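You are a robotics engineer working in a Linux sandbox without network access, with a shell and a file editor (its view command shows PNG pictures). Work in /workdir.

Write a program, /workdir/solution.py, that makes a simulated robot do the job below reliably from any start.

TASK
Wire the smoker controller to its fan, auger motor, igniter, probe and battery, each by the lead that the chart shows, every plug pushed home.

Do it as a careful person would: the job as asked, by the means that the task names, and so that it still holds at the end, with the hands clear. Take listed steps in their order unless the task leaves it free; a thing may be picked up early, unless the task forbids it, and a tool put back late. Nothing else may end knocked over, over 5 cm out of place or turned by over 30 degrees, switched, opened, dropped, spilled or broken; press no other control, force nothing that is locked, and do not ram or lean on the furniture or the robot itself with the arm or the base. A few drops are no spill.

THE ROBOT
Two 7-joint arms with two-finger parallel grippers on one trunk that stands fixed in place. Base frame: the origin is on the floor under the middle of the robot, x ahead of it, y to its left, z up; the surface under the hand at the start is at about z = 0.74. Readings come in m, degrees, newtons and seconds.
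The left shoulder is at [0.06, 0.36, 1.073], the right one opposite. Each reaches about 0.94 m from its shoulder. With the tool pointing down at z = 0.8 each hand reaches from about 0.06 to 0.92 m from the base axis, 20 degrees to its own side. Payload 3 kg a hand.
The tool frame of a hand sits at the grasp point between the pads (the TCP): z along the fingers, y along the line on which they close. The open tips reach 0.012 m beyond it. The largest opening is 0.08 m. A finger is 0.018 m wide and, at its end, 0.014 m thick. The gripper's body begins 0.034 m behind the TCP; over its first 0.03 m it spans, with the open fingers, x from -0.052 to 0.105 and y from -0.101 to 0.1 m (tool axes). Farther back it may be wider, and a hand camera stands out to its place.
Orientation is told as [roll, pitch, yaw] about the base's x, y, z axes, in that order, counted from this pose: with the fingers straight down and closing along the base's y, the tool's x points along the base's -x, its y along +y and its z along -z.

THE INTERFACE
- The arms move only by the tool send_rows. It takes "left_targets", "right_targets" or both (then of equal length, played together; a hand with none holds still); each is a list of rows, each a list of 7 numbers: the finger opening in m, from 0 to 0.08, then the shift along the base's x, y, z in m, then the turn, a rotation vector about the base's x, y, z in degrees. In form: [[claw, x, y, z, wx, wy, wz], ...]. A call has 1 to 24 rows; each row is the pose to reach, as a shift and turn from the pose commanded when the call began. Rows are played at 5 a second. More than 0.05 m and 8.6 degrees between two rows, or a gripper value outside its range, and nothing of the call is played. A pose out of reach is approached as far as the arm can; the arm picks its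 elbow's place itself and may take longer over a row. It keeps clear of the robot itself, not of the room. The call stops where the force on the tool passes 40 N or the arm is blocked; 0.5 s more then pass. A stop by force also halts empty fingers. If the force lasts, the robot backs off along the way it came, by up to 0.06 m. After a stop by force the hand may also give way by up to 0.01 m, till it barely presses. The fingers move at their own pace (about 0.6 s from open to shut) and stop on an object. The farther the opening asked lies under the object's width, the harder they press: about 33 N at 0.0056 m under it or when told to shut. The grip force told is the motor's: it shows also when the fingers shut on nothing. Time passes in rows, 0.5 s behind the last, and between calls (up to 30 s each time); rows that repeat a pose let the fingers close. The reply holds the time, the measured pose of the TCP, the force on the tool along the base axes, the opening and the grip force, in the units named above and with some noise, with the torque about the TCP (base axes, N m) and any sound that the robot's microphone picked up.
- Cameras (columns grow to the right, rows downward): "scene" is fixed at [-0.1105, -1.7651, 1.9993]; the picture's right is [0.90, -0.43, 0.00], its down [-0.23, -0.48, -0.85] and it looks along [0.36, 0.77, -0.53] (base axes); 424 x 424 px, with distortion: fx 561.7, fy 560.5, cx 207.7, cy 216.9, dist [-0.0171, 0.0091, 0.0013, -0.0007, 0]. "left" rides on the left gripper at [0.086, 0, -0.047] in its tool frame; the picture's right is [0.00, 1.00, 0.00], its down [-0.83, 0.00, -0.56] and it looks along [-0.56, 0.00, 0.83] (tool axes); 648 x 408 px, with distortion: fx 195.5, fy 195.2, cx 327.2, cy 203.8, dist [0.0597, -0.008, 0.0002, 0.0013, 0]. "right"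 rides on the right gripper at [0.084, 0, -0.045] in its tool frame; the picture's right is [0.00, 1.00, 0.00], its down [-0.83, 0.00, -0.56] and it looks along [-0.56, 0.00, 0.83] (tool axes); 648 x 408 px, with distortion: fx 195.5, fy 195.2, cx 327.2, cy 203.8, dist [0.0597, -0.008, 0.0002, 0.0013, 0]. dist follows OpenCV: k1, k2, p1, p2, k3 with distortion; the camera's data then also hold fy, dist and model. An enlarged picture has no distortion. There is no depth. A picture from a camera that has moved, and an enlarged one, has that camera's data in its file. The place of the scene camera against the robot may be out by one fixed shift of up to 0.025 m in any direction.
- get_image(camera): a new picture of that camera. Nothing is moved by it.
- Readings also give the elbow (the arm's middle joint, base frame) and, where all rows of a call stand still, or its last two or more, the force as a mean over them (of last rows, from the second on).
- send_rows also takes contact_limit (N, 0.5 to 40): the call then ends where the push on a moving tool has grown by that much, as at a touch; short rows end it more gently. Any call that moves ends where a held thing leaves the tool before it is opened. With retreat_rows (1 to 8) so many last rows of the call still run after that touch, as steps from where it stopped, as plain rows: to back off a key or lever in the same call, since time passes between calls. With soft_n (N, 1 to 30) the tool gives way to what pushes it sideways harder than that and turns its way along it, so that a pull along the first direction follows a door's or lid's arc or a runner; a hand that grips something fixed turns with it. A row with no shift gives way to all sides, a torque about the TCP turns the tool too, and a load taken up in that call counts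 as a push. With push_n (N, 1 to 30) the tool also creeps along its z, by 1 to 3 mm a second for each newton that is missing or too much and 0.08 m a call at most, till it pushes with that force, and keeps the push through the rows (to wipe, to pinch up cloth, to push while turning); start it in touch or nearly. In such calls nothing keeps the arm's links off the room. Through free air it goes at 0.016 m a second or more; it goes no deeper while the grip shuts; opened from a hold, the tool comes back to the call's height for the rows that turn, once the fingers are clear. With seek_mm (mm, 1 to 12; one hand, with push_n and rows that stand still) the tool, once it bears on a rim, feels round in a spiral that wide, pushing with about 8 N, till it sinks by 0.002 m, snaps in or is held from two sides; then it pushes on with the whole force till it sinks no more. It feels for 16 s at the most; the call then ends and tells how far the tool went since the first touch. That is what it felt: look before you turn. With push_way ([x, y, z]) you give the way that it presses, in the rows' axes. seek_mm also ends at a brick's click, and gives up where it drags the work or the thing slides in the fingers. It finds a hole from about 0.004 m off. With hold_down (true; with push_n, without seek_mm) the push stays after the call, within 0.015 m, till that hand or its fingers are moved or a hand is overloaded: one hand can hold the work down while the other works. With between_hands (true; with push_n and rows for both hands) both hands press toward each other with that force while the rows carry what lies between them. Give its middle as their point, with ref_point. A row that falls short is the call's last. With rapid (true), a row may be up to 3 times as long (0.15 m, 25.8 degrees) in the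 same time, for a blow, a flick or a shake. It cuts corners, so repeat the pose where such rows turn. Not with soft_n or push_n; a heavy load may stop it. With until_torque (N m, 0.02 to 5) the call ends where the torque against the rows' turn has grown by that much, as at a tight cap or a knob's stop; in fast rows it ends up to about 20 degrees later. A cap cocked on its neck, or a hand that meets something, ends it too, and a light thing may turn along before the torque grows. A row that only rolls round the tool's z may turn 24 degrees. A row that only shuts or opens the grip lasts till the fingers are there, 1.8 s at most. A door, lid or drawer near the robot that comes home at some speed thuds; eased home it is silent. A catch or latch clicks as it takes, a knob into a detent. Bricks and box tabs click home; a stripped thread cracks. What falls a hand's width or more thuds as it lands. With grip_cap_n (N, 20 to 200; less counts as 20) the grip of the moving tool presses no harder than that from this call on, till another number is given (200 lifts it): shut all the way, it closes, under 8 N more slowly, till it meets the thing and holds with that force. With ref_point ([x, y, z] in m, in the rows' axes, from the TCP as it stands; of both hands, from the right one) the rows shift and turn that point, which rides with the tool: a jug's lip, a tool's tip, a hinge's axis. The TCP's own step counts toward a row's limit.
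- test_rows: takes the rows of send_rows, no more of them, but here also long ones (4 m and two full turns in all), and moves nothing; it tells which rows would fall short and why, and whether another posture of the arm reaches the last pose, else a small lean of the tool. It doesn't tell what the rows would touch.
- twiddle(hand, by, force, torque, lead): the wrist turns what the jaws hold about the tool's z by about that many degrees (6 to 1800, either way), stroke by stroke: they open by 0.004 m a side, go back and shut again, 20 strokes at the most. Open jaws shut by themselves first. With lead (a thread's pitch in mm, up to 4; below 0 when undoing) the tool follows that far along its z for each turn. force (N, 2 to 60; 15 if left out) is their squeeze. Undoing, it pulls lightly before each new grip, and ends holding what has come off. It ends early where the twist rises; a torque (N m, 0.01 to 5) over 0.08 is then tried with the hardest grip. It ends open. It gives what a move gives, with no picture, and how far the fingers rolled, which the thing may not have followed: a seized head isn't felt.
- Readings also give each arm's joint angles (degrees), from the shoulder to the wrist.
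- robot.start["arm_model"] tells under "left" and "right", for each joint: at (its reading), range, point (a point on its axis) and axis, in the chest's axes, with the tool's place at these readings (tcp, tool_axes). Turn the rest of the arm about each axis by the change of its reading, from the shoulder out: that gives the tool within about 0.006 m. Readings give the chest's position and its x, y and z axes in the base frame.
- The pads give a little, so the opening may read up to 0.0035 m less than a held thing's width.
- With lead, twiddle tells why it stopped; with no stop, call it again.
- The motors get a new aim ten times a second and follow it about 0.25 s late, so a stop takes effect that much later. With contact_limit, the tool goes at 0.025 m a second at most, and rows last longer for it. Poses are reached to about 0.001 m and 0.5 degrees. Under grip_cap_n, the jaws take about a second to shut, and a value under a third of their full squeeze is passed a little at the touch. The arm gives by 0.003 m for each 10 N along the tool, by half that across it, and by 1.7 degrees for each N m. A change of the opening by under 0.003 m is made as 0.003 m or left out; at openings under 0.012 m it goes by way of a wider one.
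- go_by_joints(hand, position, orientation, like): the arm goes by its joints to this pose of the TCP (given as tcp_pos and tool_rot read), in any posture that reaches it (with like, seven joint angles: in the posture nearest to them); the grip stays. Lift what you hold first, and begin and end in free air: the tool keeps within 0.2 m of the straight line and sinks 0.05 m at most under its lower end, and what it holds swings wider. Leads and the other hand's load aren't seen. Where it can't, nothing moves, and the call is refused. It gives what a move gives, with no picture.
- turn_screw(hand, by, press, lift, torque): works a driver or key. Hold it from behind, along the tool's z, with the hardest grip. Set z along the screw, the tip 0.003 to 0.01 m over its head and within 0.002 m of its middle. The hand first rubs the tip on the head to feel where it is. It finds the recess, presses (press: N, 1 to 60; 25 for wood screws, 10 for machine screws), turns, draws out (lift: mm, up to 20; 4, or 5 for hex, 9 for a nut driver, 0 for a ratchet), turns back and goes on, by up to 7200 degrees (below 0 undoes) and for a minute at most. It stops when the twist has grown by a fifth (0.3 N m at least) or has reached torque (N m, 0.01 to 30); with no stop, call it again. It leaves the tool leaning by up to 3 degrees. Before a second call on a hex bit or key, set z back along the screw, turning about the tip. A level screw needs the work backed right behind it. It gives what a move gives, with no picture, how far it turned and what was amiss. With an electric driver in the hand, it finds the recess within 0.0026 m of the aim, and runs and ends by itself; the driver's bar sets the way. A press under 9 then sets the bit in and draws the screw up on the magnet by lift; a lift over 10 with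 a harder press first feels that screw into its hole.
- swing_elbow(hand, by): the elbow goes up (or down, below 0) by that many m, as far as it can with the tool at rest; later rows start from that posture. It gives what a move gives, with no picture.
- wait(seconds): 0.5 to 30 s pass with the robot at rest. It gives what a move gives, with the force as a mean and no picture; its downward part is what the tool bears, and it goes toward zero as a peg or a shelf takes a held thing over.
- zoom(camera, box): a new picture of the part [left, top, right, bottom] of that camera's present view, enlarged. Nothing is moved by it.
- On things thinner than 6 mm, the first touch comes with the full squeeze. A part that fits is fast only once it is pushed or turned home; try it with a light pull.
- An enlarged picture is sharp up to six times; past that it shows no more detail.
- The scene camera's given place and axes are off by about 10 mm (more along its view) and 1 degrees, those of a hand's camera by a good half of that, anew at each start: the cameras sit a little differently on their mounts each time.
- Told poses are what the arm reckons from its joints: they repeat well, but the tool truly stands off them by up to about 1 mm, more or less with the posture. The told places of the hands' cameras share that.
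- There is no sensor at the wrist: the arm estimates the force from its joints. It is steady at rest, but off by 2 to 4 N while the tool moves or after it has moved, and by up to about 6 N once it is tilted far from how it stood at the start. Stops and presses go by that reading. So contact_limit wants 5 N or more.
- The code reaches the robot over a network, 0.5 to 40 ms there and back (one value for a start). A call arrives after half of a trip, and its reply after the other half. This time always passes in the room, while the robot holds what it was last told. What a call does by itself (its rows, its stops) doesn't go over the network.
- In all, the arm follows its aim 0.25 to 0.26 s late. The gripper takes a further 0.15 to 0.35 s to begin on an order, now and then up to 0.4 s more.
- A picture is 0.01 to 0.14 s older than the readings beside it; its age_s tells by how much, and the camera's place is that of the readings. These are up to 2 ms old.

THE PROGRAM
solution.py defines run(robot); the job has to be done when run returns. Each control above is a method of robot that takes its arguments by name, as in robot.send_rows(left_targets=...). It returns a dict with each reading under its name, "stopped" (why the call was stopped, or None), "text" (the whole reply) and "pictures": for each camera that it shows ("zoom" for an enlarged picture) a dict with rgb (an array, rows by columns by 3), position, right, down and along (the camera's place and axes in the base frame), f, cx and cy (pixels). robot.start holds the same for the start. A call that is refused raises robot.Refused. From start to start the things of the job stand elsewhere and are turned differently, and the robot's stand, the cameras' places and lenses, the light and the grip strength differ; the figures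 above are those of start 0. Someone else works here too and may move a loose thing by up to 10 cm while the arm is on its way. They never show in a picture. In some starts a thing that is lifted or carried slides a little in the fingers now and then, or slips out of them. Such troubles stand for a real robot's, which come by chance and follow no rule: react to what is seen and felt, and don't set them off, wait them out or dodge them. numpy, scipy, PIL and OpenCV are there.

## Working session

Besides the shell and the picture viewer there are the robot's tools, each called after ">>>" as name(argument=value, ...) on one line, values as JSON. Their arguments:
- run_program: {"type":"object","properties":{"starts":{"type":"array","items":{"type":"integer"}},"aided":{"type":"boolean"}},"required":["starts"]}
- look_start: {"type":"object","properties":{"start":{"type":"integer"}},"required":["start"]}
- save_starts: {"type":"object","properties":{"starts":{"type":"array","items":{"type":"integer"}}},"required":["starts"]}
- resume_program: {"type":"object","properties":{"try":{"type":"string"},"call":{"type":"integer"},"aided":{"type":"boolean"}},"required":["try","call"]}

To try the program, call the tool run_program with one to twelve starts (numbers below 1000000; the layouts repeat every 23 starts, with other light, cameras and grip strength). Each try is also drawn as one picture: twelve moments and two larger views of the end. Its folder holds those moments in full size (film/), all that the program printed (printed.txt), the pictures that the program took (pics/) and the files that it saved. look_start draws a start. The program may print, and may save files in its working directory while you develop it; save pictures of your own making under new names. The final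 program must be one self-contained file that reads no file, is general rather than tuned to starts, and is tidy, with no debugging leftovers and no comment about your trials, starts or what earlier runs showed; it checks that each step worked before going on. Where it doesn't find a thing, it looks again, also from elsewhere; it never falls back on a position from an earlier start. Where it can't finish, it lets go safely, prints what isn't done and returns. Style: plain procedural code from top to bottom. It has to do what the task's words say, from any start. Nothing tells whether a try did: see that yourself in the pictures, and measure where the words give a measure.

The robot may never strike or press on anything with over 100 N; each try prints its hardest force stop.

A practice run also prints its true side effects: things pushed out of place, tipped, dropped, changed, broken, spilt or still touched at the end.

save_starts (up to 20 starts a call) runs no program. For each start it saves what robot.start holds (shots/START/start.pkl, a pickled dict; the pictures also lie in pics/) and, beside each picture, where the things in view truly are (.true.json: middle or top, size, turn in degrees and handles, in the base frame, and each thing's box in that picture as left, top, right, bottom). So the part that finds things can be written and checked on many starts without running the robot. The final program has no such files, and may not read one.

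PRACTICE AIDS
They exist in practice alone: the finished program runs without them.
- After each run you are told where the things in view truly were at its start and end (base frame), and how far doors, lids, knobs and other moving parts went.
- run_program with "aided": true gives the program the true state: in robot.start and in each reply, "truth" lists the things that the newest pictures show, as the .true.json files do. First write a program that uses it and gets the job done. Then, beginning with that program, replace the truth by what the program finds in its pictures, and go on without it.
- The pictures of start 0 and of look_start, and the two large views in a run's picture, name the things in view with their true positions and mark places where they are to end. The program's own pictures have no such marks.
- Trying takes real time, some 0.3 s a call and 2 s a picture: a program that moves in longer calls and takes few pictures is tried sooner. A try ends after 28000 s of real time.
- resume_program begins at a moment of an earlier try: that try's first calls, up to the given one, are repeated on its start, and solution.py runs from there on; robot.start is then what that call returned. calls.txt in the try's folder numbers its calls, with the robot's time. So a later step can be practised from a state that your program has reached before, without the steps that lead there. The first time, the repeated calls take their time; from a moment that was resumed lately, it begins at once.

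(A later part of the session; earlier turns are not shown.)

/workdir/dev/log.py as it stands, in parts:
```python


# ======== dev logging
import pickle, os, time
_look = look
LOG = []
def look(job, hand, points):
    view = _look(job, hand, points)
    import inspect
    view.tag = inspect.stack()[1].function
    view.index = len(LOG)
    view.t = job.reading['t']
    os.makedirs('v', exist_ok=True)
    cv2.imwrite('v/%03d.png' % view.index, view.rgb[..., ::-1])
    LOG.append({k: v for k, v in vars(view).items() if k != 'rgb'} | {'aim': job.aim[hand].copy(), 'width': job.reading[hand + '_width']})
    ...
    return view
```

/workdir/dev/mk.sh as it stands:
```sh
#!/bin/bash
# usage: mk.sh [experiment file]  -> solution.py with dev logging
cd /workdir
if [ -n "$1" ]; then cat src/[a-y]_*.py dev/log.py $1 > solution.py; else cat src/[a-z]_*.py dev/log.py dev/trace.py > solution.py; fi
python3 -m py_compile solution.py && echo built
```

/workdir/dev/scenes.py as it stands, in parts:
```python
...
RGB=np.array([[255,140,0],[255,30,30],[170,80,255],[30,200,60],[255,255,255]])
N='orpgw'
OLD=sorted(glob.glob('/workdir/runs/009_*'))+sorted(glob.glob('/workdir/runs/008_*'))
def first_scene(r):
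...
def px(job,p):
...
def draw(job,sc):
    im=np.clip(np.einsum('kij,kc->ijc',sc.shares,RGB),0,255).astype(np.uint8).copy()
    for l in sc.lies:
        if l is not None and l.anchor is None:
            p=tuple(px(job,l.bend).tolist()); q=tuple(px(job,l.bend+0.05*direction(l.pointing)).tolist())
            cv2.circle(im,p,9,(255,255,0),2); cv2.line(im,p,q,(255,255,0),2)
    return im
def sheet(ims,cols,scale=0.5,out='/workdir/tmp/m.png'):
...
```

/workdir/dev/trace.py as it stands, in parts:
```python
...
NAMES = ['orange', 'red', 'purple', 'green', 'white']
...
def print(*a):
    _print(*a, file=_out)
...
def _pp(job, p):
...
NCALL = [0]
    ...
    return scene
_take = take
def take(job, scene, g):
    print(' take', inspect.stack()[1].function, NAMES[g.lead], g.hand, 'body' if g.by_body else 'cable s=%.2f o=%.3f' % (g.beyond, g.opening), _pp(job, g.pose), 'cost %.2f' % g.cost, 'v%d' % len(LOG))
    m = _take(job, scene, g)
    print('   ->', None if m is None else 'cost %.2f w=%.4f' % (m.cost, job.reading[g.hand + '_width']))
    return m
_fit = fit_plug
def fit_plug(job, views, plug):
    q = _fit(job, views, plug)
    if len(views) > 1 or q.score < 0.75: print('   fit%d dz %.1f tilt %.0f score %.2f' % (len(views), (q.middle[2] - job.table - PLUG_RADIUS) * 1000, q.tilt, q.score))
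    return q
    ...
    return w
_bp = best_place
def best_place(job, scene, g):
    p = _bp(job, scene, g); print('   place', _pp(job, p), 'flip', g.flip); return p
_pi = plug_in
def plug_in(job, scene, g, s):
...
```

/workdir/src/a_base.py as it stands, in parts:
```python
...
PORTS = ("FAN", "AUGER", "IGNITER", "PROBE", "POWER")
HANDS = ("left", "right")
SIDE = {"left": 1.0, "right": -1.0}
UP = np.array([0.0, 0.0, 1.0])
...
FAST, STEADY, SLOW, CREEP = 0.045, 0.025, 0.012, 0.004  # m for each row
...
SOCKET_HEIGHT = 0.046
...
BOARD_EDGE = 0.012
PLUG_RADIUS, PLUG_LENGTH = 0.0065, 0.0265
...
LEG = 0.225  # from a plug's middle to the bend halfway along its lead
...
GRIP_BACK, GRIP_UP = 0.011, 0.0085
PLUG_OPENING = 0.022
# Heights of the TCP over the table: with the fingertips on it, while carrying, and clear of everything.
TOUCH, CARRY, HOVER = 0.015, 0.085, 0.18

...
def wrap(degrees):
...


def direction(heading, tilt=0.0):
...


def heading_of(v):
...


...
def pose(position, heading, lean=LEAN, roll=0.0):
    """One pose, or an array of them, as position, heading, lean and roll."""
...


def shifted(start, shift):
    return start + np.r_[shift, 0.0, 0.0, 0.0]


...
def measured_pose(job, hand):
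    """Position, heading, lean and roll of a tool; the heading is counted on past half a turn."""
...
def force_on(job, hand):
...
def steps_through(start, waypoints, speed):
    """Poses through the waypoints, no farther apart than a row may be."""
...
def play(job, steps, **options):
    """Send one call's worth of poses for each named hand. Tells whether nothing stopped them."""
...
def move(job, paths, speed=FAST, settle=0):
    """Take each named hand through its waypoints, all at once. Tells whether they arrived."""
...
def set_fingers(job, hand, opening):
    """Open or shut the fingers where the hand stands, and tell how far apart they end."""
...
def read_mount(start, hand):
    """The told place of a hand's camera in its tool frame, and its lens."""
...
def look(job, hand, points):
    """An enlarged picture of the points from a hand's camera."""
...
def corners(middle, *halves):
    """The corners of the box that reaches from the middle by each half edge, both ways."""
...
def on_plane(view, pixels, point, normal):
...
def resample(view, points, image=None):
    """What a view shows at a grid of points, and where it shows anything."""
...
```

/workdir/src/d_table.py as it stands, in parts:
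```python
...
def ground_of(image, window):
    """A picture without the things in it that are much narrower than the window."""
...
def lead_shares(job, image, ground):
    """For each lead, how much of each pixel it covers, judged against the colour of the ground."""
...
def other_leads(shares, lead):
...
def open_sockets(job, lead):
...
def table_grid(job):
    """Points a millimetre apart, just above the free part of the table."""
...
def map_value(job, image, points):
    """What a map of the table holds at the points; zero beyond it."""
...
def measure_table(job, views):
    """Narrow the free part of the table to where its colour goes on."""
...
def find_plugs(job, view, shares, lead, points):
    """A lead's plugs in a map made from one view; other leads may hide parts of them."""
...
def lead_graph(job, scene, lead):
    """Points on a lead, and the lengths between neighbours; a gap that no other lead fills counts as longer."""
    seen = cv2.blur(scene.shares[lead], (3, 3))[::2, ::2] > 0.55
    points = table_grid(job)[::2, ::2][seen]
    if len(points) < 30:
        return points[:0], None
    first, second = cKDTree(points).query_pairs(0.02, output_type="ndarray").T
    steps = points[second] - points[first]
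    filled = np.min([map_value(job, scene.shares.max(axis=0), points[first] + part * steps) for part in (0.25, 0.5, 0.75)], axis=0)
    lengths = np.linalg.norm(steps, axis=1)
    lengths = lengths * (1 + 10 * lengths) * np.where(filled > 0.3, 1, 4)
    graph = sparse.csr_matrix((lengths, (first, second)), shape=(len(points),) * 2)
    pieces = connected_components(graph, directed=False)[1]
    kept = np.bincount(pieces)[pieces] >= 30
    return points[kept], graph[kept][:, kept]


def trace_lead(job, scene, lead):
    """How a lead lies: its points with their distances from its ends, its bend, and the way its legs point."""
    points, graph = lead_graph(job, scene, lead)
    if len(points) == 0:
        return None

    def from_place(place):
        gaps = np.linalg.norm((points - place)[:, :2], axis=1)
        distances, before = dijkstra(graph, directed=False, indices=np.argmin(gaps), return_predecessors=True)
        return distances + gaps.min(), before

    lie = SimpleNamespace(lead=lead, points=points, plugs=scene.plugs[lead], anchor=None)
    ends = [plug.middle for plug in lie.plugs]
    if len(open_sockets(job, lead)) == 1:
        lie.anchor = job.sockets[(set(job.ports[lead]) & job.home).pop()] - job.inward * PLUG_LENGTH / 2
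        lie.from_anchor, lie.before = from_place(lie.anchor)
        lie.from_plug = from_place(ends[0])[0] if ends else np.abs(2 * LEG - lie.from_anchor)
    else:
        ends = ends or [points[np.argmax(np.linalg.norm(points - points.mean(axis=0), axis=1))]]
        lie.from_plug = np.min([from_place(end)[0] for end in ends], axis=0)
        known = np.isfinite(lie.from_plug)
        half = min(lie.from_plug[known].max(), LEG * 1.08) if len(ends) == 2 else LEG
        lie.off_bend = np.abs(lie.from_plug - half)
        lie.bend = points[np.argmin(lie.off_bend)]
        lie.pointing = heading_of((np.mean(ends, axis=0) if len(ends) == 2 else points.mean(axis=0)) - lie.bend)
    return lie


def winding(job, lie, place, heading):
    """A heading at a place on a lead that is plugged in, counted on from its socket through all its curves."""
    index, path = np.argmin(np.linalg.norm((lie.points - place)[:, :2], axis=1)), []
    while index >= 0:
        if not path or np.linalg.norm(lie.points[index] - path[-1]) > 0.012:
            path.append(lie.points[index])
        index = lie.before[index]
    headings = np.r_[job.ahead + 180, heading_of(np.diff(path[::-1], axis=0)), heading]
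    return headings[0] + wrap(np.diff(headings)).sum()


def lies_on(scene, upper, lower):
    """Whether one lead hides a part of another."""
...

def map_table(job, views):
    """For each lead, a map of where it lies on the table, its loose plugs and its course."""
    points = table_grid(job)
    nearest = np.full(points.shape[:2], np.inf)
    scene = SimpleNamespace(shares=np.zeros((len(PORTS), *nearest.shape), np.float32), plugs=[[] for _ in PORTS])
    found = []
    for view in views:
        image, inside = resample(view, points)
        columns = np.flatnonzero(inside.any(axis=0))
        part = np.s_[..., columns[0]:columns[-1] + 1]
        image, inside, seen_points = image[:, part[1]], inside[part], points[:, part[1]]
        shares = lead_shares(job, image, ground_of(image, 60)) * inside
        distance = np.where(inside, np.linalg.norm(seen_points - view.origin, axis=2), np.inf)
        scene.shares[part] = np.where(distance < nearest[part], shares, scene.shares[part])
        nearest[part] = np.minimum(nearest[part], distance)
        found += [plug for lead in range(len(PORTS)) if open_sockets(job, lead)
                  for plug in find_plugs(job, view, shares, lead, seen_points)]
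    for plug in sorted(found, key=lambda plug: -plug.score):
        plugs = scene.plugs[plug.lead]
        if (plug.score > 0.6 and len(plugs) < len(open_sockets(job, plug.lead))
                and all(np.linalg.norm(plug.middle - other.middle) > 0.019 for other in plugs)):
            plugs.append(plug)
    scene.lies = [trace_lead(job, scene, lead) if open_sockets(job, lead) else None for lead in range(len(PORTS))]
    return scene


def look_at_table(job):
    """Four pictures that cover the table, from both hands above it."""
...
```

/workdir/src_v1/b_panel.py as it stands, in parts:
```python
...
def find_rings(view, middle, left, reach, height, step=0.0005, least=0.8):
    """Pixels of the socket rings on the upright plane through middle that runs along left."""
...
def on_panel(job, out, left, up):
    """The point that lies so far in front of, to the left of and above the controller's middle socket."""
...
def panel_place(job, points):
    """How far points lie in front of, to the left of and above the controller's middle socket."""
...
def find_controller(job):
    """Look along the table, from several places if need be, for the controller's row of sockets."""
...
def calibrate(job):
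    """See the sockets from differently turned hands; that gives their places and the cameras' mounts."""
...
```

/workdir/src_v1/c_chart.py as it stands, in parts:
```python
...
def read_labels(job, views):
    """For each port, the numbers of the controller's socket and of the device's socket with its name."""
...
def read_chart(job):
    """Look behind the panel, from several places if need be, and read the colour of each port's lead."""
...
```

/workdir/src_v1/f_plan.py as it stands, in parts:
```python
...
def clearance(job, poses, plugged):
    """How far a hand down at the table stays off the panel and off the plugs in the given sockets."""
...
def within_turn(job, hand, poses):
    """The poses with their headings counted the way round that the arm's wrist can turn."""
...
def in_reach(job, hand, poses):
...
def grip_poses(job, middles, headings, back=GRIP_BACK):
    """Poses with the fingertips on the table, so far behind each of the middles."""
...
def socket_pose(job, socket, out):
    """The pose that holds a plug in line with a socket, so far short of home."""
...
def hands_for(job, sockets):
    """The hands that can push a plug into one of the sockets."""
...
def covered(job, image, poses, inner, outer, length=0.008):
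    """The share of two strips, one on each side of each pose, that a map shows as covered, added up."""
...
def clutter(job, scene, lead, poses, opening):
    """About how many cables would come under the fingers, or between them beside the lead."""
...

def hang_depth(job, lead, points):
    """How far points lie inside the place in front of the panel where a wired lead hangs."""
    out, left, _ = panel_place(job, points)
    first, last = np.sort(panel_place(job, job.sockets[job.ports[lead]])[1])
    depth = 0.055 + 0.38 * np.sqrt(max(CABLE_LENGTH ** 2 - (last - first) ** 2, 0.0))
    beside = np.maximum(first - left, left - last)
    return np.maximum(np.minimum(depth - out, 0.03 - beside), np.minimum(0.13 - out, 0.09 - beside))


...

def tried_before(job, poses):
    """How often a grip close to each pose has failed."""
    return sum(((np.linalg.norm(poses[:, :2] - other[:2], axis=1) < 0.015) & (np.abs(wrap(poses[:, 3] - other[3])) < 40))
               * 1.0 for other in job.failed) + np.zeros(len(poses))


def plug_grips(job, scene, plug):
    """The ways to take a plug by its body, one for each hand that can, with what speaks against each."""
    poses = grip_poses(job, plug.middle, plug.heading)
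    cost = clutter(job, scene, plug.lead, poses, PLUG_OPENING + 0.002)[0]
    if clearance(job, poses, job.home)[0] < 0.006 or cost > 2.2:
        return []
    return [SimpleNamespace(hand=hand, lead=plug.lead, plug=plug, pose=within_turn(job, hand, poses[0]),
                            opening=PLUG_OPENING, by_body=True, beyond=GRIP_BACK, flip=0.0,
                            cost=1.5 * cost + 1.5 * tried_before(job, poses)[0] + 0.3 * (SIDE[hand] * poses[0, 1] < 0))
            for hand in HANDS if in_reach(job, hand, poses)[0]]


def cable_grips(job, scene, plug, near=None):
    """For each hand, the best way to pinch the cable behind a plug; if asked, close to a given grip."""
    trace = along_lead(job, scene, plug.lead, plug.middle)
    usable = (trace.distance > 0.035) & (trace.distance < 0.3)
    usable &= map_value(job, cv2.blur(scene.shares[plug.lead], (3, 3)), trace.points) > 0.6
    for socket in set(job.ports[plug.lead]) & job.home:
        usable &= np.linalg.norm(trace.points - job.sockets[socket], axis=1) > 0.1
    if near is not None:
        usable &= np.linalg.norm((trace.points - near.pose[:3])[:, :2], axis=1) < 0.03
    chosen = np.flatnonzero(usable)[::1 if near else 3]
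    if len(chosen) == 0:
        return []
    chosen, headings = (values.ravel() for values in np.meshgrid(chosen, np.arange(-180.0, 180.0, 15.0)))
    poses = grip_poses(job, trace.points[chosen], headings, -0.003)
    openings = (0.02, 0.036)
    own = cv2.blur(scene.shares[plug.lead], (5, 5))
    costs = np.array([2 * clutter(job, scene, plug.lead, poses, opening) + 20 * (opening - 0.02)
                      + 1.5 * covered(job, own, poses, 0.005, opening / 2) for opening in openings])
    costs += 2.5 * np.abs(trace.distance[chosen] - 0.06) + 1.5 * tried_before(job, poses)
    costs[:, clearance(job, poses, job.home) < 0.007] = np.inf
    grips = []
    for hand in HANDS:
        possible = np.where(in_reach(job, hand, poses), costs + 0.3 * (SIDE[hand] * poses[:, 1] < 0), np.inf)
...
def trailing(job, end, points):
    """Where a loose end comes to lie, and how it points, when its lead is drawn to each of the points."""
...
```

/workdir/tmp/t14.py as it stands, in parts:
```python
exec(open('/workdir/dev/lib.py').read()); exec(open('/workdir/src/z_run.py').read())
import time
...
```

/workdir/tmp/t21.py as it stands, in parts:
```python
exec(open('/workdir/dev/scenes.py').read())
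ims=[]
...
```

View /workdir/tmp/m.png

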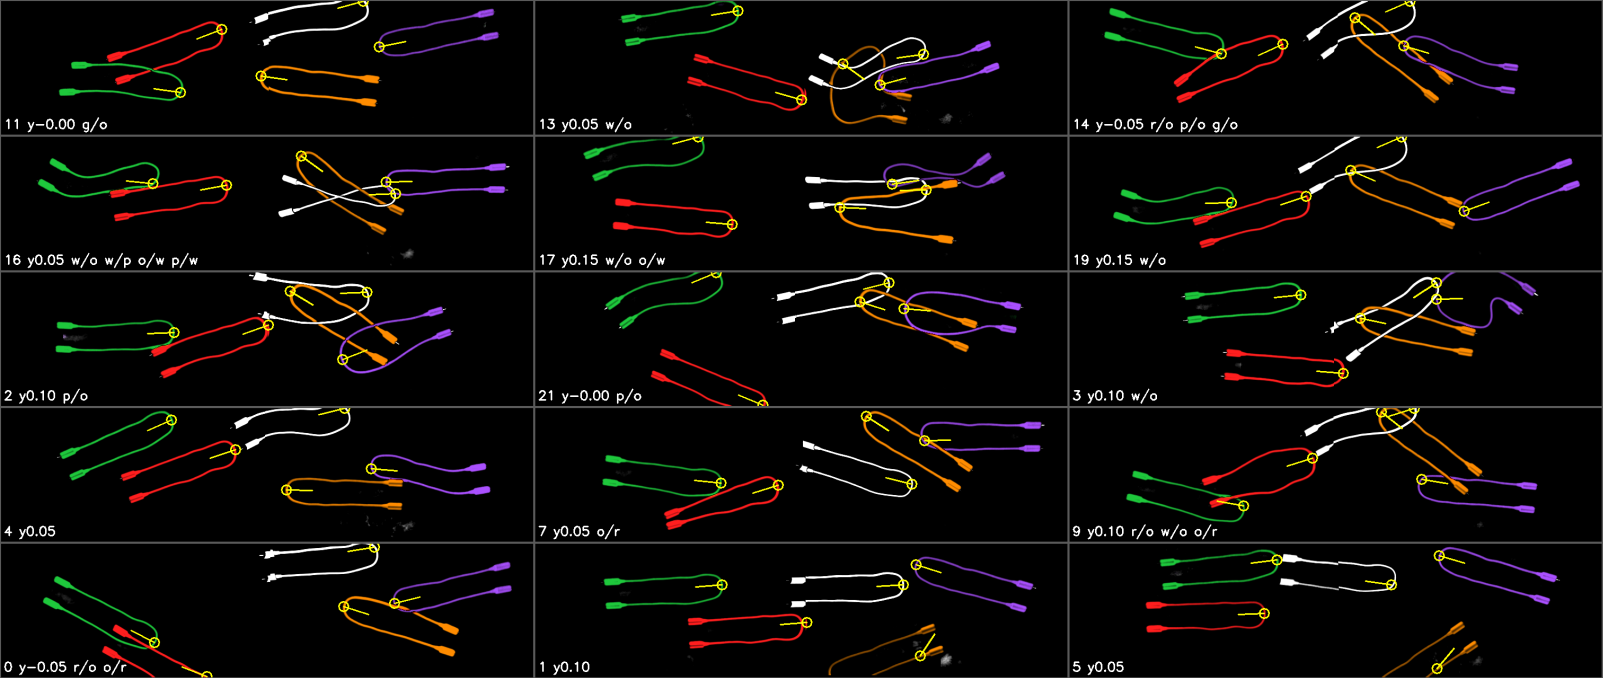

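```bash
cd /workdir; python3 - <<'E'
p='/workdir/src/d_table.py'; s=open(p).read()
a=s.index("def trace_lead"); b=s.index("def map_table")
s=s[:a]+'''def trace_lead(job, scene, lead):
    """How a lead lies: its points with their distances from its plugs, and its bend or its plugged-in end."""
    points, graph = lead_graph(job, scene, lead)
    if len(points) == 0:
        return None

    def from_place(place):
        gaps = np.linalg.norm((points - place)[:, :2], axis=1)
        distances, before = dijkstra(graph, directed=False, indices=np.argmin(gaps), return_predecessors=True)
        return distances + gaps.min(), before

    lie = SimpleNamespace(lead=lead, points=points, plugs=scene.plugs[lead], anchor=None)
    ends = [plug.middle for plug in lie.plugs]
    if len(open_sockets(job, lead)) == 1:
        lie.anchor = job.sockets[(set(job.ports[lead]) & job.home).pop()] - job.inward * PLUG_LENGTH / 2
        from_anchor, lie.before = from_place(lie.anchor)
        lie.from_plug = np.abs(2 * LEG - from_anchor)
        if ends:
            from_end = from_place(ends[0])[0]
            lie.from_plug = np.where(np.isfinite(from_end), from_end, lie.from_plug)
    else:
        ends = ends or [points[np.argmax(np.linalg.norm(points - points.mean(axis=0), axis=1))]]
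        lie.from_plug = np.min([from_place(end)[0] for end in ends], axis=0)
        farthest = lie.from_plug[np.isfinite(lie.from_plug)].max()
        lie.off_bend = np.abs(lie.from_plug - (np.clip(farthest, LEG, 1.1 * LEG) if len(ends) == 2 else LEG))
        lie.bend = points[np.argmin(lie.off_bend)]
    lie.course = points[np.isfinite(lie.from_plug)]
    lie.middle = lie.course.mean(axis=0)
    return lie


def winding(job, lie, place, heading):
    """A heading at a place on a lead that is plugged in, counted on from its socket through all its curves."""
    index, path = np.argmin(np.linalg.norm((lie.points - place)[:, :2], axis=1)), []
    while index >= 0:
        if not path or np.linalg.norm(lie.points[index] - path[-1]) > 0.012:
            path.append(lie.points[index])
        index = lie.before[index]
    path = np.array([lie.anchor, *path[-2::-1], place] if len(path) > 1 else [lie.anchor, place])
    headings = np.r_[job.ahead + 180, heading_of(np.diff(path, axis=0)), heading]
    return headings[0] + wrap(np.diff(headings)).sum()


def lies_on(job, scene, upper, lower):
    """Whether one lead hides a part of another."""
    first, second = cKDTree(lower.course).query_pairs(0.012, output_type="ndarray").T
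    between = (lower.course[first] + lower.course[second]) / 2
    on_top = map_value(job, scene.shares[upper.lead] - scene.shares[lower.lead], between) > 0.5
    return (on_top & (cKDTree(upper.course).query(between)[0] < 0.002)).sum() > 4


'''+s[b:]
s=s.replace("seen = cv2.blur(scene.shares[lead], (3, 3))[::2, ::2] > 0.55","seen = cv2.blur(scene.shares[lead], (3, 3))[::2, ::2] > 0.38")
s=s.replace("np.where(filled > 0.3, 1, 4)","np.where(filled > 0.25, 1, 4)")
open(p,'w').write(s)

p='/workdir/src/f_plan.py'; s=open(p).read()
a=s.index("def hang_depth")
s=s[:a]+'''def tried_before(job, poses):
    """How often a grip close to each pose has failed."""
    return sum(((np.linalg.norm(poses[:, :2] - other[:2], axis=1) < 0.015) & (np.abs(wrap(poses[:, 3] - other[3])) < 40))
               * 1.0 for other in job.failed) + np.zeros(len(poses))


def plug_grips(job, scene, plug):
    """The ways to take a plug by its body, one for each hand that can, with what speaks against each."""
    poses = grip_poses(job, plug.middle, plug.heading)
    cost = clutter(job, scene, plug.lead, poses, PLUG_OPENING + 0.002)[0]
    if clearance(job, poses, job.home)[0] < 0.006 or cost > 2.2:
        return []
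    return [SimpleNamespace(hand=hand, lead=plug.lead, plug=plug, pose=within_turn(job, hand, poses[0]),
                            opening=PLUG_OPENING, place=plug.middle, onward=plug.heading, beyond=0.0,
                            cost=1.5 * cost + 1.5 * tried_before(job, poses)[0] + 0.2 * (SIDE[hand] * poses[0, 1] < 0))
            for hand in HANDS if in_reach(job, hand, poses)[0]]


def pinch_costs(job, scene, lead, places, headings):
    """Poses that pinch a cable at the places, with the better opening for each and what speaks against it."""
    poses = grip_poses(job, places, headings, PINCH_BACK)
    own = cv2.blur(scene.shares[lead], (5, 5))
    own /= max(np.percentile(map_value(job, own, places), 70), 0.2)
    openings = np.array([0.02, 0.034])
    costs = np.array([2 * clutter(job, scene, lead, poses, opening) + 20 * (opening - 0.02)
                      + 1.2 * covered(job, own, poses, 0.004, opening / 2) for opening in openings])
    rest = 1.5 * tried_before(job, poses) + 0.5 * np.maximum(1 - map_value(job, own, places), 0)
    rest[clearance(job, poses, job.home) < 0.006] = np.inf
    return poses, openings[costs.argmin(axis=0)], costs.min(axis=0) + rest


def cable_grips(job, scene, lie, penalties):
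    """For each hand, the best way to pinch a lead's cable, given a penalty for each of its points."""
    usable = np.flatnonzero((lie.from_plug > 0.035) & (penalties < 4))
    if len(usable) == 0:
        return []
    chosen, headings = (values.ravel() for values in np.meshgrid(usable[::2], np.arange(-180.0, 180.0, 10.0)))
    poses, openings, costs = pinch_costs(job, scene, lie.lead, lie.points[chosen], headings)
    costs += penalties[chosen] + 0.5 * (np.abs(wrap(headings - job.ahead)) > 120)
    grips = []
    for hand in HANDS:
        possible = np.where(in_reach(job, hand, poses), costs + 0.2 * (SIDE[hand] * poses[:, 1] < 0), np.inf)
        best = np.argmin(possible)
        if possible[best] < 6:
            place, beyond = lie.points[chosen[best]], lie.from_plug[chosen[best]]
            close = (np.linalg.norm(lie.points - place, axis=1) < 0.012) & np.isfinite(lie.from_plug)
            slope = (lie.from_plug[close] - beyond) @ (lie.points[close] - place) @ direction(headings[best])
            grips.append(SimpleNamespace(hand=hand, lead=lie.lead, plug=None, pose=within_turn(job, hand, poses[best]),
                                         opening=openings[best], place=place, beyond=beyond,
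                                         onward=headings[best] + 180 * (slope > 0), cost=possible[best]))
    return grips


# ---------------------------------------------------------------- where a lead or a plug is to lie

def edge_margin(job, points):
    """How far the outermost of the points is from the table's edges."""
    out, left, _ = panel_place(job, points)
    return np.min([job.free[1] - out, job.free[2] - left, left - job.free[3]], axis=0).min(axis=-1)


def in_front_of(job, lead, points):
    """From zero to one, how much points lie where a lead is to hang between its sockets."""
    left = panel_place(job, points)[1]
    first, last = np.sort(panel_place(job, job.sockets[job.ports[lead]])[1])
    return np.clip(np.minimum(left - first, last - left) / 0.02 + 2, 0, 1)


def socket_on(job, lead, side):
    """The left or the right one of a lead's sockets."""
    return max(job.ports[lead], key=lambda socket: side * job.sockets[socket] @ job.left)


def taking_costs(job, scene, lead, middles, headings, socket):
    """What speaks against a plug lying so, if it is to be taken to a socket next."""
    poses = grip_poses(job, middles, headings)
    reached = np.any([in_reach(job, hand, shifted(poses, -0.02 * SIDE[hand] * job.left))
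                      for hand in hands_for(job, [socket])], axis=0)
    others = cv2.blur(other_leads(scene.shares, lead), (9, 9))
    return (np.clip((0.04 - clearance(job, poses, job.home)) / 0.03, 0, 2) ** 2 + 1.5 * ~reached
            + 4 * covered(job, others, poses, 0.0, 0.035, 0.03))


def ready_costs(job, scene, lead, bends, pointings):
    """What speaks against a lead lying so just before it is wired: its first socket should face its middle."""
    costs = np.zeros(len(bends))
    for side in (-1, 1):
        mine = np.sign(direction(pointings) @ job.left) == side
        first = socket_on(job, lead, -side)
        costs[mine] = 6 * np.maximum(np.abs((bends[mine] - job.sockets[first]) @ job.left + 0.12 * side) - 0.02, 0)
        for leg in (-1, 1):
            middles = bends[mine] + 0.21 * direction(pointings[mine]) + 0.022 * leg * direction(pointings[mine] + 90)
            costs[mine] += 0.6 * taking_costs(job, scene, lead, middles, pointings[mine], socket_on(job, lead, leg))
    return costs + 0.004 * np.abs(np.abs(wrap(pointings - job.ahead)) - 85)


def waiting_costs(job, lead, points):
    """What speaks against a lead's points lying so while the leads before it are wired."""
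    costs = 0.4 * np.abs((points.mean(axis=1) - job.sockets[job.ports[lead]].mean(axis=0)) @ job.left)
    for earlier in range(job.lead, lead):
        inside = in_front_of(job, earlier, points)
        costs += (6 if earlier == job.lead else 1) * (inside.mean(axis=1) + 0.3 * inside[:, 0])
    return costs


def plan_laying(job, scene, grip):
    """Add to a grip on a loose lead where to lay that lead down, and what speaks against that."""
    lie = scene.lies[grip.lead]
    out, aside, pointings = (values.ravel() for values in np.meshgrid(
        np.arange(0.07, job.free[1] - 0.04, 0.015), np.arange(job.free[3] + 0.04, job.free[2] - 0.04, 0.02),
        job.ahead + np.outer([-1, 1], np.arange(55, 116, 15))))
    bends = on_panel(job, out, aside, -SOCKET_HEIGHT)
    grip.hang = LEG + max(LEG - grip.beyond, 0.0)
    along = np.r_[0, np.repeat(np.linspace(0.02, grip.hang, 8), 2)][:, None]
    across = np.r_[0, np.tile([-0.022, 0.022], 8)][:, None]
    points = bends[:, None] + along * direction(pointings)[:, None] + across * direction(pointings + 90)[:, None]
    others = map_value(job, cv2.GaussianBlur(other_leads(scene.shares, grip.lead), (0, 0), 12), points)
    costs = (np.clip((0.06 - edge_margin(job, points)) / 0.025, 0, 4) ** 2 + 8 * others.mean(axis=1) + 3 * others[:, 0]
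             + np.clip((0.05 - panel_place(job, points)[0].min(axis=1)) / 0.02, 0, 3) ** 2)
    for other in scene.lies:
        if other and other is not lie and other.anchor is None:
            costs += np.clip(2.5 - np.linalg.norm(points - other.bend, axis=2).min(axis=1) / 0.02, 0, 1.5)
    costs += ready_costs(job, scene, grip.lead, bends, pointings) if grip.lead == job.lead \\
        else waiting_costs(job, grip.lead, points)
    poses = grip_poses(job, bends, grip.pose[3] + pointings - heading_of(lie.middle - grip.place), PINCH_BACK)
    starts = shifted(poses, grip.hang * direction(pointings))
    allowed = in_reach(job, grip.hand, poses) & in_reach(job, grip.hand, starts) & (clearance(job, poses, job.home) > 0.02)
    costs += 0.002 * np.abs(within_turn(job, grip.hand, poses)[:, 3] - grip.pose[3]) + 100 * ~allowed
    best = np.argmin(costs)
    grip.goal, grip.pointing = within_turn(job, grip.hand, poses[best]), pointings[best]
    grip.cost += costs[best]
    return grip


def lifting_grip(job, scene, lie, off_bend=0.0):
    """The best way to move a loose lead: by its bend, where it cannot hook on to anything. None if there is none."""
    grips = [plan_laying(job, scene, grip)
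             for grip in cable_grips(job, scene, lie, np.minimum(14 * np.abs(lie.off_bend - off_bend), 3 + lie.off_bend))]
    return min(grips, key=lambda grip: grip.cost, default=None)


def final_winding(job, lie):
    """The winding of a lead's second plug when it is in its socket and the lead hangs in a plain curve."""
    return job.ahead + 180 - 180 * np.sign((job.sockets[open_sockets(job, lie.lead)[0]] - lie.anchor) @ job.left)


def plan_sweep(job, scene, grip):
    """Add to a grip near the free end of a plugged-in lead where to lay that end, and what speaks against that."""
    lie, socket = scene.lies[grip.lead], open_sockets(job, grip.lead)[0]
    final, now = final_winding(job, lie), winding(job, lie, grip.place, grip.onward)
    out, aside, turns = (values.ravel() for values in np.meshgrid(
        np.arange(0.1, job.free[1] - 0.03, 0.015), np.arange(-0.34, 0.35, 0.02), np.arange(45.0, 226.0, 15.0)))
    middles = on_panel(job, out, panel_place(job, lie.anchor)[1] + aside, -SOCKET_HEIGHT)
    windings = final + turns * np.sign(job.ahead + 180 - final)
    poses = grip_poses(job, middles, windings, grip.beyond if grip.plug is None else GRIP_BACK)
    poses[:, 3] = grip.pose[3] + windings - now
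    others = cv2.blur(other_leads(scene.shares, grip.lead), (9, 9))
    stretch = np.linalg.norm(poses[:, :3] - lie.anchor, axis=1) / (2 * LEG - grip.beyond)
    costs = (taking_costs(job, scene, grip.lead, middles, windings, socket) + 2 * covered(job, others, poses, 0.0, 0.026)
             + np.clip((0.06 - edge_margin(job, middles[:, None])) / 0.025, 0, 4) ** 2
             + 1.0 * (1 - np.cos(np.radians(windings - heading_of(middles - lie.anchor))))
             + 0.006 * np.abs(turns - 90) + 3 * np.abs(stretch - 0.68)
             + 0.8 * (np.linalg.norm(poses[:, :2] - grip.pose[:2], axis=1) < 0.03))
    allowed = in_reach(job, grip.hand, poses) & (np.abs(within_turn(job, grip.hand, poses) - poses)[:, 3] < 1)
    allowed &= (stretch < 0.8) & (clearance(job, poses, job.home) > 0.02) & (edge_margin(job, poses[:, None, :3]) > 0.015)
    costs += 100 * ~allowed
    grip.goal = poses[np.argmin(costs)]
    grip.cost += costs.min()
    return grip


def sweeping_grip(job, scene, lie):
    """The best way to lay the free end of a plugged-in lead where it can be taken. None if there is none."""
    close = np.linalg.norm((lie.points - lie.anchor)[:, :2], axis=1) < 0.11
    grips = cable_grips(job, scene, lie, 0.4 + 6 * np.abs(np.minimum(lie.from_plug, 1) - 0.055) + 2 * close)
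    grips += [grip for plug in lie.plugs for grip in plug_grips(job, scene, plug)]
    return min((plan_sweep(job, scene, grip) for grip in grips), key=lambda grip: grip.cost, default=None)


def misfit(job, scene, lie, grip, socket):
    """What speaks against taking a plug straight to a socket: loops, a long drag or a hard second plug."""
    if lie.anchor is not None:
        turn = final_winding(job, lie) - winding(job, lie, grip.place, grip.onward)
        return 4.0 * (abs(turn - (job.ahead - grip.pose[3])) > 90)
    cost = 8 * max(abs(np.linalg.norm(job.sockets[socket] - lie.bend) - 0.19) - 0.05, 0)
    cost += 1.0 * any(other and other is not lie and lies_on(job, scene, other, lie) for other in scene.lies)
    pointing = heading_of(lie.middle - lie.bend)
    cost += 0.7 * (socket != socket_on(job, lie.lead, -np.sign(direction(pointing) @ job.left)))
    for other in lie.plugs:
        if other is not grip.plug:
            leg = np.sign((grip.place - other.middle) @ direction(pointing + 90))
            cost += 0.8 * (socket != socket_on(job, lie.lead, leg))
            cost += 0.6 * (clearance(job, grip_poses(job, other.middle, other.heading), job.home)[0] < 0.01)
    return cost + 0.7 * (len(lie.plugs) < 2)


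'''
s=s.replace("return start + np.r_","return start + np.r_")
open(p,'w').write(s)
p='/workdir/src/a_base.py'; s=open(p).read()
s=s.replace("    return start + np.r_[shift, 0.0, 0.0, 0.0]","    return start + np.concatenate([shift, np.zeros_like(shift)], axis=-1)")
s=s.replace("PLUG_OPENING = 0.022\n","PLUG_OPENING = 0.022\nPINCH_BACK = -0.002\n")
open(p,'w').write(s)
E
cat > src/g_act.py <<'E'
# ---------------------------------------------------------------- taking and putting down

def at_height(job, start, height):
    return shifted(start, UP * (job.table + height - start[2]))


def parked(job, hand):
    return pose([0.55, 0.55 * SIDE[hand], job.table + 0.3], 0, 0)


def hover_over(job, hand, target):
    """Bring a hand high over a pose, with the other one out of its way."""
    other, goal = HANDS[hand == "left"], at_height(job, target, HOVER)
    return move(job, {hand: [goal], other: [parked(job, other)]}, settle=1) or move(job, {hand: [goal]}, settle=1)


def rise(job, hand):
    """Let go and lift the hand clear of everything."""
    set_fingers(job, hand, max(job.opening[hand], PLUG_OPENING + 0.002))
    start = job.aim[hand]
    back = -job.inward * np.clip(0.06 - panel_place(job, start[:3])[0], 0, 0.04)
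    top = at_height(job, shifted(start, back), max(HOVER, start[2] - job.table))
    move(job, {hand: [shifted(start, UP * 0.025 + 0.1 * back), top]}, STEADY)


def touch_down(job, hand, goal, depth):
    """Lower a hand to a pose at the table, at a crawl for the last part."""
    steps = steps_through(job.aim[hand], [shifted(goal, UP * 0.018)], SLOW)
    steps += steps_through(steps[-1], [shifted(goal, UP * 0.004)], 0.005)
    return play(job, {hand: steps + steps_through(steps[-1], [shifted(goal, -UP * depth)], 0.002)})


def close_look(job, scene, grip, half):
    """Renew the map around a grip from the hand above it. Gives the view, and that part of the map."""
    view = look(job, grip.hand, corners(grip.place, job.left * half * 1.1, job.inward * half * 1.1))
    points = table_grid(job)
    rows, columns = np.nonzero(np.abs(points - grip.place)[..., :2].max(axis=2) < half)
    part = np.s_[rows.min():rows.max() + 1, columns.min():columns.max() + 1]
    image, inside = resample(view, points[part])
    shares = lead_shares(job, image, ground_of(image, 60))
    scene.shares[(..., *part)] = np.where(inside, shares, scene.shares[(..., *part)])
    return view, shares, points[part]


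def aim_at_plug(job, scene, grip):
    """From two heights, see exactly how a plug lies and aim the grip at it. Tells whether that worked."""
    high, shares, points = close_look(job, scene, grip, 0.06)
    plugs = [plug for plug in find_plugs(job, high, shares, grip.lead, points)
             if plug.score > 0.55 and np.linalg.norm(plug.middle - grip.place) < 0.018]
    if not plugs:
        return False
    plug, views = max(plugs, key=lambda plug: plug.score), [high]
    while True:
        plug = fit_plug(job, views, plug)
        grips = [other for other in plug_grips(job, scene, plug) if other.hand == grip.hand]
        if plug.score < 0.6 or not grips or abs(grips[0].pose[3] - grip.pose[3]) > 30:
            return False
        grip.pose = grips[0].pose
        if len(views) == 2:
            grip.pose[2] += max(plug.middle[2] - job.table - PLUG_RADIUS - 0.003, 0.0)
            return True
        if not move(job, {grip.hand: [at_height(job, grip.pose, 0.07)]}, STEADY, settle=1):
            return False
        views.append(look(job, grip.hand, corners(plug.middle, job.left * 0.035, job.inward * 0.035, UP * 0.02)))


def aim_at_cable(job, scene, grip):
    """From straight above, see exactly where a cable can be pinched and aim the grip there. Tells whether that worked."""
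    lie = scene.lies[grip.lead]
    _, shares, points = close_look(job, scene, grip, 0.06)
    places = points[::2, ::2][cv2.blur(shares[grip.lead], (3, 3))[::2, ::2] > 0.38]
    if len(places) == 0 or (lie.anchor is None and np.median(cKDTree(lie.points).query(places)[0]) > 0.008):
        return False
    places = places[np.linalg.norm(places - grip.place, axis=1) < 0.025]
    if len(places) == 0:
        return False
    chosen, turns = (values.ravel() for values in np.meshgrid(range(len(places)), np.arange(-20.0, 21.0, 5.0)))
    poses, openings, costs = pinch_costs(job, scene, grip.lead, places[chosen], grip.pose[3] + turns)
    costs += 15 * np.linalg.norm(places[chosen] - grip.place, axis=1) + 0.004 * np.abs(turns)
    best = np.argmin(np.where(in_reach(job, grip.hand, poses), costs, np.inf))
    if not costs[best] < 5:
        return False
    grip.goal[3] += turns[best]
    grip.pose, job.opening[grip.hand] = poses[best], openings[best]
    return move(job, {grip.hand: [at_height(job, grip.pose, HOVER - 0.03), at_height(job, grip.pose, 0.06)]}, STEADY)


def holding(job, grip):
    width = job.reading[grip.hand + "_width"]
    return 0.0008 < width < 0.0048 if grip.plug is None else 0.0095 < width < 0.0145


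def take(job, scene, grip):
    """Carry out a grip and lift it a little. Tells whether the hand holds; if not, it is clear again."""
    hand, planned = grip.hand, grip.pose.copy()
    job.opening[hand] = grip.opening
    aim = aim_at_cable if grip.plug is None else aim_at_plug
    if hover_over(job, hand, grip.pose) and aim(job, scene, grip) and touch_down(job, hand, grip.pose, 0.0012):
        set_fingers(job, hand, 0.0)
        if holding(job, grip) and move(job, {hand: [at_height(job, grip.pose, 0.06)]}, STEADY) and holding(job, grip):
            return True
    job.failed.append(planned)
    rise(job, hand)
    return False


def carry(job, grip, waypoints, speed=STEADY):
    """Take what is held through the waypoints, bent off the panel where the hand needs it. Tells whether it still holds."""
    steps = np.array(steps_through(job.aim[grip.hand], waypoints, speed))
    short = np.maximum(0.02 - clearance(job, steps, job.home), 0) * (steps[:, 2] < job.table + HOVER)
    return move(job, {grip.hand: list(shifted(steps, -np.outer(short, job.inward)))}) and holding(job, grip)


def move_lead(job, scene, grip):
    """Lift a loose lead until it hangs free, and lay it down with its legs trailing."""
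    if not take(job, scene, grip):
        return
    legs, top = grip.hang * direction(grip.pointing), grip.hang + 0.045
    descent = [at_height(job, shifted(grip.goal, legs * along), TOUCH + grip.hang * up)
               for along, up in ((0.92, 0.95), (0.55, 0.68), (0.2, 0.32), (0.0, 0.1))]
    over = at_height(job, shifted(grip.goal, legs), top)
    if (move(job, {grip.hand: [at_height(job, grip.pose, top)]}, STEADY) and holding(job, grip)
            and carry(job, grip, [over], 0.035) and carry(job, grip, descent)):
        touch_down(job, grip.hand, grip.goal, -0.004)
    rise(job, grip.hand)


def lay_end(job, grip, goal):
    """Carry the held end of a lead over to a pose at the table, and let go there."""
    height = np.clip(grip.beyond + 0.02, CARRY, 0.14)
    if carry(job, grip, [at_height(job, job.aim[grip.hand], height), at_height(job, goal, height), at_height(job, goal, 0.05)]):
        touch_down(job, grip.hand, goal, -0.003)
    rise(job, grip.hand)


E
cat > src/h_insert.py <<'E'
# ---------------------------------------------------------------- plugging in

def sight_socket(job, grip, socket):
    """With the held plug just under a socket, see both. Gives the pose that brings the plug home, or None."""
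    hand = grip.hand
    if not move(job, {hand: [shifted(socket_pose(job, socket, 0.026), -UP * 0.02)]}, STEADY, settle=2):
        return None
    now = measured_pose(job, hand)
    view = look(job, hand, corners(now[:3], job.left * 0.025, UP * 0.026))
    rings = on_plane(view, find_rings(view, job.sockets[socket], job.left, 0.016, 0.016, 0.00025), job.sockets[socket], job.inward)
    ring = rings[0] if len(rings) == 1 else job.sockets[socket]
    print('   ring', len(rings), np.round((ring - job.sockets[socket]) * 1000, 1), 'lag', np.round((now - job.aim[hand])[:3] * 1000, 1))
    return shifted(socket_pose(job, socket, 0.0), ring - job.sockets[socket])


def push(job, hand, home, past):
    """Aim a hand so far past the pose that brings its plug home. Gives how far past that it gets."""
    play(job, {hand: steps_through(job.aim[hand], [shifted(home, job.inward * past)], 0.0025)})
    depth = (measured_pose(job, hand) - home)[:3] @ job.inward
    print('   push %.0f depth %.1f' % (past * 1000, depth * 1000), force_on(job, hand), job.heard, job.reading[hand + '_width'])
    return depth


def ease_off(job, hand):
    """Take the push off a hand, where it stands."""
    lag = (measured_pose(job, hand) - job.aim[hand])[:3] @ job.inward
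    move(job, {hand: [shifted(job.aim[hand], lag * job.inward)]}, CREEP)


def push_in(job, hand, home):
    """Push harder and harder while the pin goes in. Tells whether the plug snapped home."""
    move(job, {hand: [shifted(home, -job.inward * 0.026), shifted(home, -job.inward * 0.014)]}, SLOW)
    job.heard = ""
    if push(job, hand, home, -0.004) < -0.0068:
        return False
    for past in (0.001, 0.005, 0.008):
        push(job, hand, home, past)
        if "snap" in job.heard or force_on(job, hand) @ job.inward < -24:
            break
    return "snap" in job.heard


def plug_in(job, scene, grip, socket):
    """Bring the held plug to a socket and push it home; if that fails, lay it down where it was."""
    hand = grip.hand
    start, goal = at_height(job, job.aim[hand], CARRY), at_height(job, socket_pose(job, socket, 0.045), CARRY)
    turned = start + (goal - start) * min(0.12 / np.linalg.norm((goal - start)[:3]), 1.0)
    turned[3] = goal[3]
    if carry(job, grip, [start, turned, goal]):
        for _ in range(2):
            home = sight_socket(job, grip, socket)
            if home is None or not holding(job, grip):
                break
            if push_in(job, hand, home):
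                job.home.add(socket)
                ease_off(job, hand)
                rise(job, hand)
                return
            move(job, {hand: [shifted(home, -job.inward * 0.026)]}, 0.008)
    if holding(job, grip):
        lay_end(job, grip, grip.pose)
    else:
        rise(job, hand)


E
cat > src/z_run.py <<'E'
# ---------------------------------------------------------------- the job

def make_room(job, scene):
    """Move one loose lead that is in the way of the present one, or about to fall. Tells whether there was one."""
    present = scene.lies[job.lead]
    waiting = [lie for lie in scene.lies[job.lead + 1:] if lie and lie.anchor is None]
    options = []
    for lie in waiting:
        blocks = in_front_of(job, job.lead, lie.course).mean() + in_front_of(job, job.lead, lie.bend) > 0.2
        if present and present.anchor is None:
            blocks = blocks or lies_on(job, scene, lie, present)
        else:
            blocks = False
        if (blocks or edge_margin(job, lie.course) < 0.005) and job.moves[lie.lead] < 3:
            grip = lifting_grip(job, scene, lie)
            if grip and grip.cost < 20:
                covers = sum(lies_on(job, scene, other, lie) for other in waiting if other is not lie)
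                options.append((grip.cost + 1.5 * covers + job.moves[lie.lead], grip))
    if options:
        grip = min(options, key=lambda option: option[0])[1]
        job.moves[grip.lead] += 1
        move_lead(job, scene, grip)
    return bool(options)


def advance(job, scene):
    """Plug in one end of the present lead, or else lay it so that this can be done next."""
    lie = scene.lies[job.lead]
    if lie is None:
        return
    options = [(grip.cost + misfit(job, scene, lie, grip, socket), grip, socket)
               for plug in lie.plugs for grip in plug_grips(job, scene, plug)
               for socket in open_sockets(job, job.lead) if grip.hand in hands_for(job, [socket])]
    cost, grip, socket = min(options, key=lambda option: option[0], default=(np.inf, None, None))
    print('   direct %.2f' % cost)
    if cost > 1.0 + 0.6 * job.moves[job.lead]:
        better = lifting_grip(job, scene, lie, 0.03 * (job.moves[job.lead] > 1)) if lie.anchor is None \
            else sweeping_grip(job, scene, lie)
        if better and better.cost < 20:
            job.moves[job.lead] += 1
            if lie.anchor is None:
                move_lead(job, scene, better)
            elif take(job, scene, better):
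                lay_end(job, better, better.goal)
            return
    if grip and take(job, scene, grip):
        plug_in(job, scene, grip, socket)
        job.moves[job.lead] *= socket not in job.home


def wire(job, lead):
    """Connect one port of the controller to its device."""
    job.lead, job.failed, job.moves = lead, [], [0] * len(PORTS)
    for _ in range(14):
        if not open_sockets(job, lead):
            return
        scene = map_table(job, look_at_table(job))
        if not make_room(job, scene):
            advance(job, scene)


def run(robot):
    chest = np.array(robot.start["chest position"])
    job = SimpleNamespace(robot=robot, reading=robot.start, heard="", aim={}, opening=dict.fromkeys(HANDS, 0.08),
                          mount={hand: read_mount(robot.start, hand) for hand in HANDS}, home=set(),
                          shoulder={hand: chest + robot.start["arm_model"][hand]["point"][0] for hand in HANDS},
                          free=(BOARD_EDGE, 0.34, 0.7, -0.7))
    job.aim = {hand: measured_pose(job, hand) for hand in HANDS}
    find_controller(job)
    job.ports = read_labels(job, calibrate(job))
    job.colours = read_chart(job)
    measure_table(job, look_at_table(job))
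    for lead in range(len(PORTS)):
        wire(job, lead)
        if open_sockets(job, lead):
            break
    map_table(job, look_at_table(job))
    print("HOME", sorted(job.home), job.reading["t"])
E
python3 - <<'E'
p='/workdir/dev/trace.py'; s=open(p).read()
a=s.index("_take = take"); b=s.index("_fit = fit_plug")
s=s[:a]+'''_take = take
def take(job, scene, g):
    print(' take', inspect.stack()[1].function, NAMES[g.lead], g.hand, 'body' if g.plug else 'cable s=%.2f o=%.3f' % (g.beyond, g.opening), _pp(job, g.pose), 'cost %.2f' % g.cost, '#%d v%d' % (NCALL[0], len(LOG)))
    if hasattr(g, 'goal'): print('   place', _pp(job, np.r_[g.goal[:3], getattr(g, 'pointing', g.goal[3])]), 'hand %.0f' % g.goal[3])
    m = _take(job, scene, g)
    if not m: print('   -> None')
    return m
'''+s[b:]
a=s.index("_bp = best_place"); b=s.index("_pi = plug_in")
s=s[:a]+s[b:]
s=s.replace("if len(views) > 1 or q.score < 0.75:","if q.score < 0.85 or abs(q.middle[2] - job.table - PLUG_RADIUS) > 0.003 and len(views) > 1:")
open(p,'w').write(s)
E
cat > tmp/t22.py <<'E'
exec(open('/workdir/dev/scenes.py').read()); exec(open('/workdir/src/z_run.py').read())
import time
def move_lead(job,sc,g):
    global txt
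    txt+=' %s %s %.1f'%(N[g.lead],g.hand[0],g.cost)
    p=tuple(px(job,g.pose).tolist()); cv2.line(im,tuple(px(job,g.pose[:3]-0.025*direction(g.pose[3]+90)).tolist()),tuple(px(job,g.pose[:3]+0.025*direction(g.pose[3]+90)).tolist()),(0,255,255),4)
    cv2.line(im,tuple(px(job,g.goal).tolist()),tuple(px(job,g.goal[:3]+g.hang*direction(g.pointing)).tolist()),RGB[g.lead].tolist(),8); cv2.circle(im,tuple(px(job,g.goal).tolist()),14,RGB[g.lead].tolist(),-1)
ims=[]
for r in OLD:
    job,sc=first_scene(r); im=draw(job,sc); job.moves=[0]*5; t=time.time()
    txt=os.path.basename(r)[9:]+' '+' '.join(N[u.lead]+'/'+N[l.lead] for l in sc.lies for u in sc.lies if u is not l and lies_on(job,sc,u,l))+' |'
    for l in sc.lies:
        g=lifting_grip(job,sc,l)
        if g: move_lead(job,sc,g)
        else: txt+=' %s none'%N[l.lead]
    cv2.putText(im,txt,(5,245),0,0.8,(255,255,255),2); ims.append(im)
print(time.time()-t)
sheet(ims,3,0.44)
E
sed -i 's/l.bend+0.05\*direction(l.pointing)/l.bend+0.05*unit(l.middle-l.bend)/' dev/scenes.py; python3 tmp/t22.py
```

```text
1.3599493503570557
```

View /workdir/tmp/m.png

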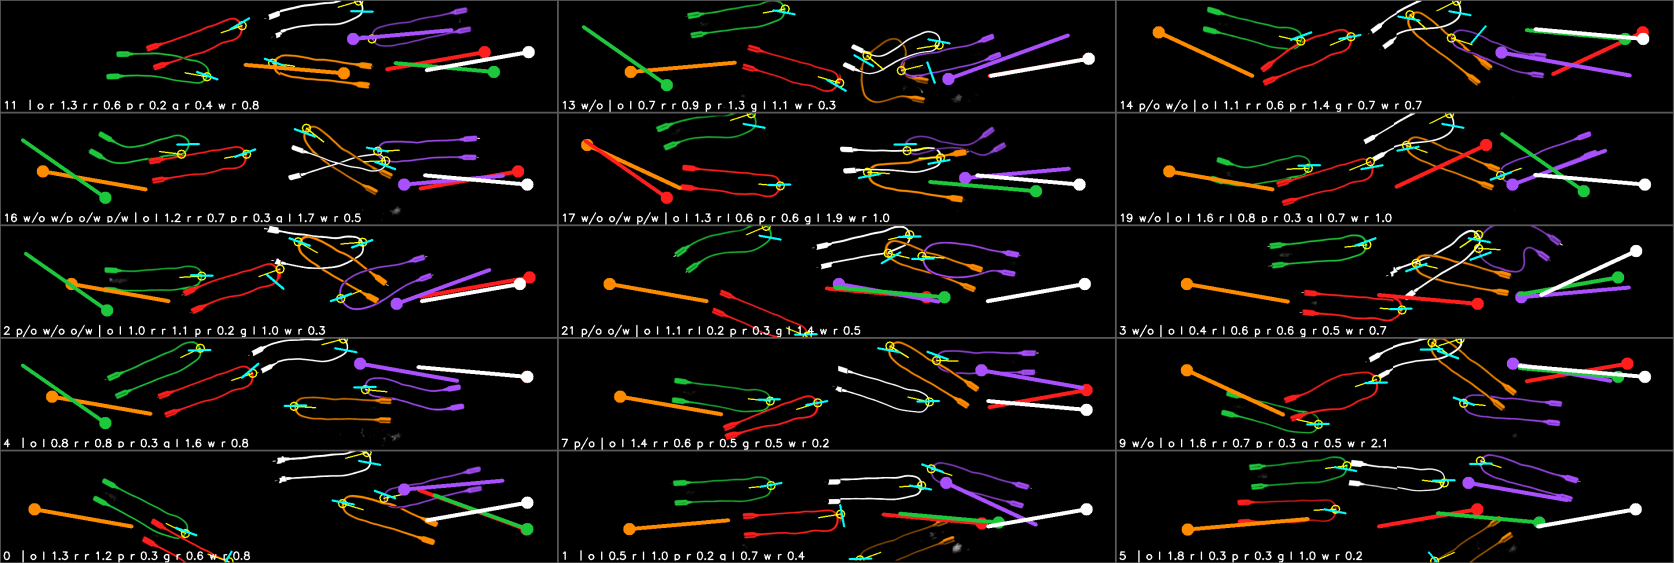

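```bash
cd /workdir; sed -i 's/costs = 0.4 \* np.abs((points.mean/costs = 0.8 * np.abs((points.mean/' src/f_plan.py; dev/mk.sh
```

```text
built
```

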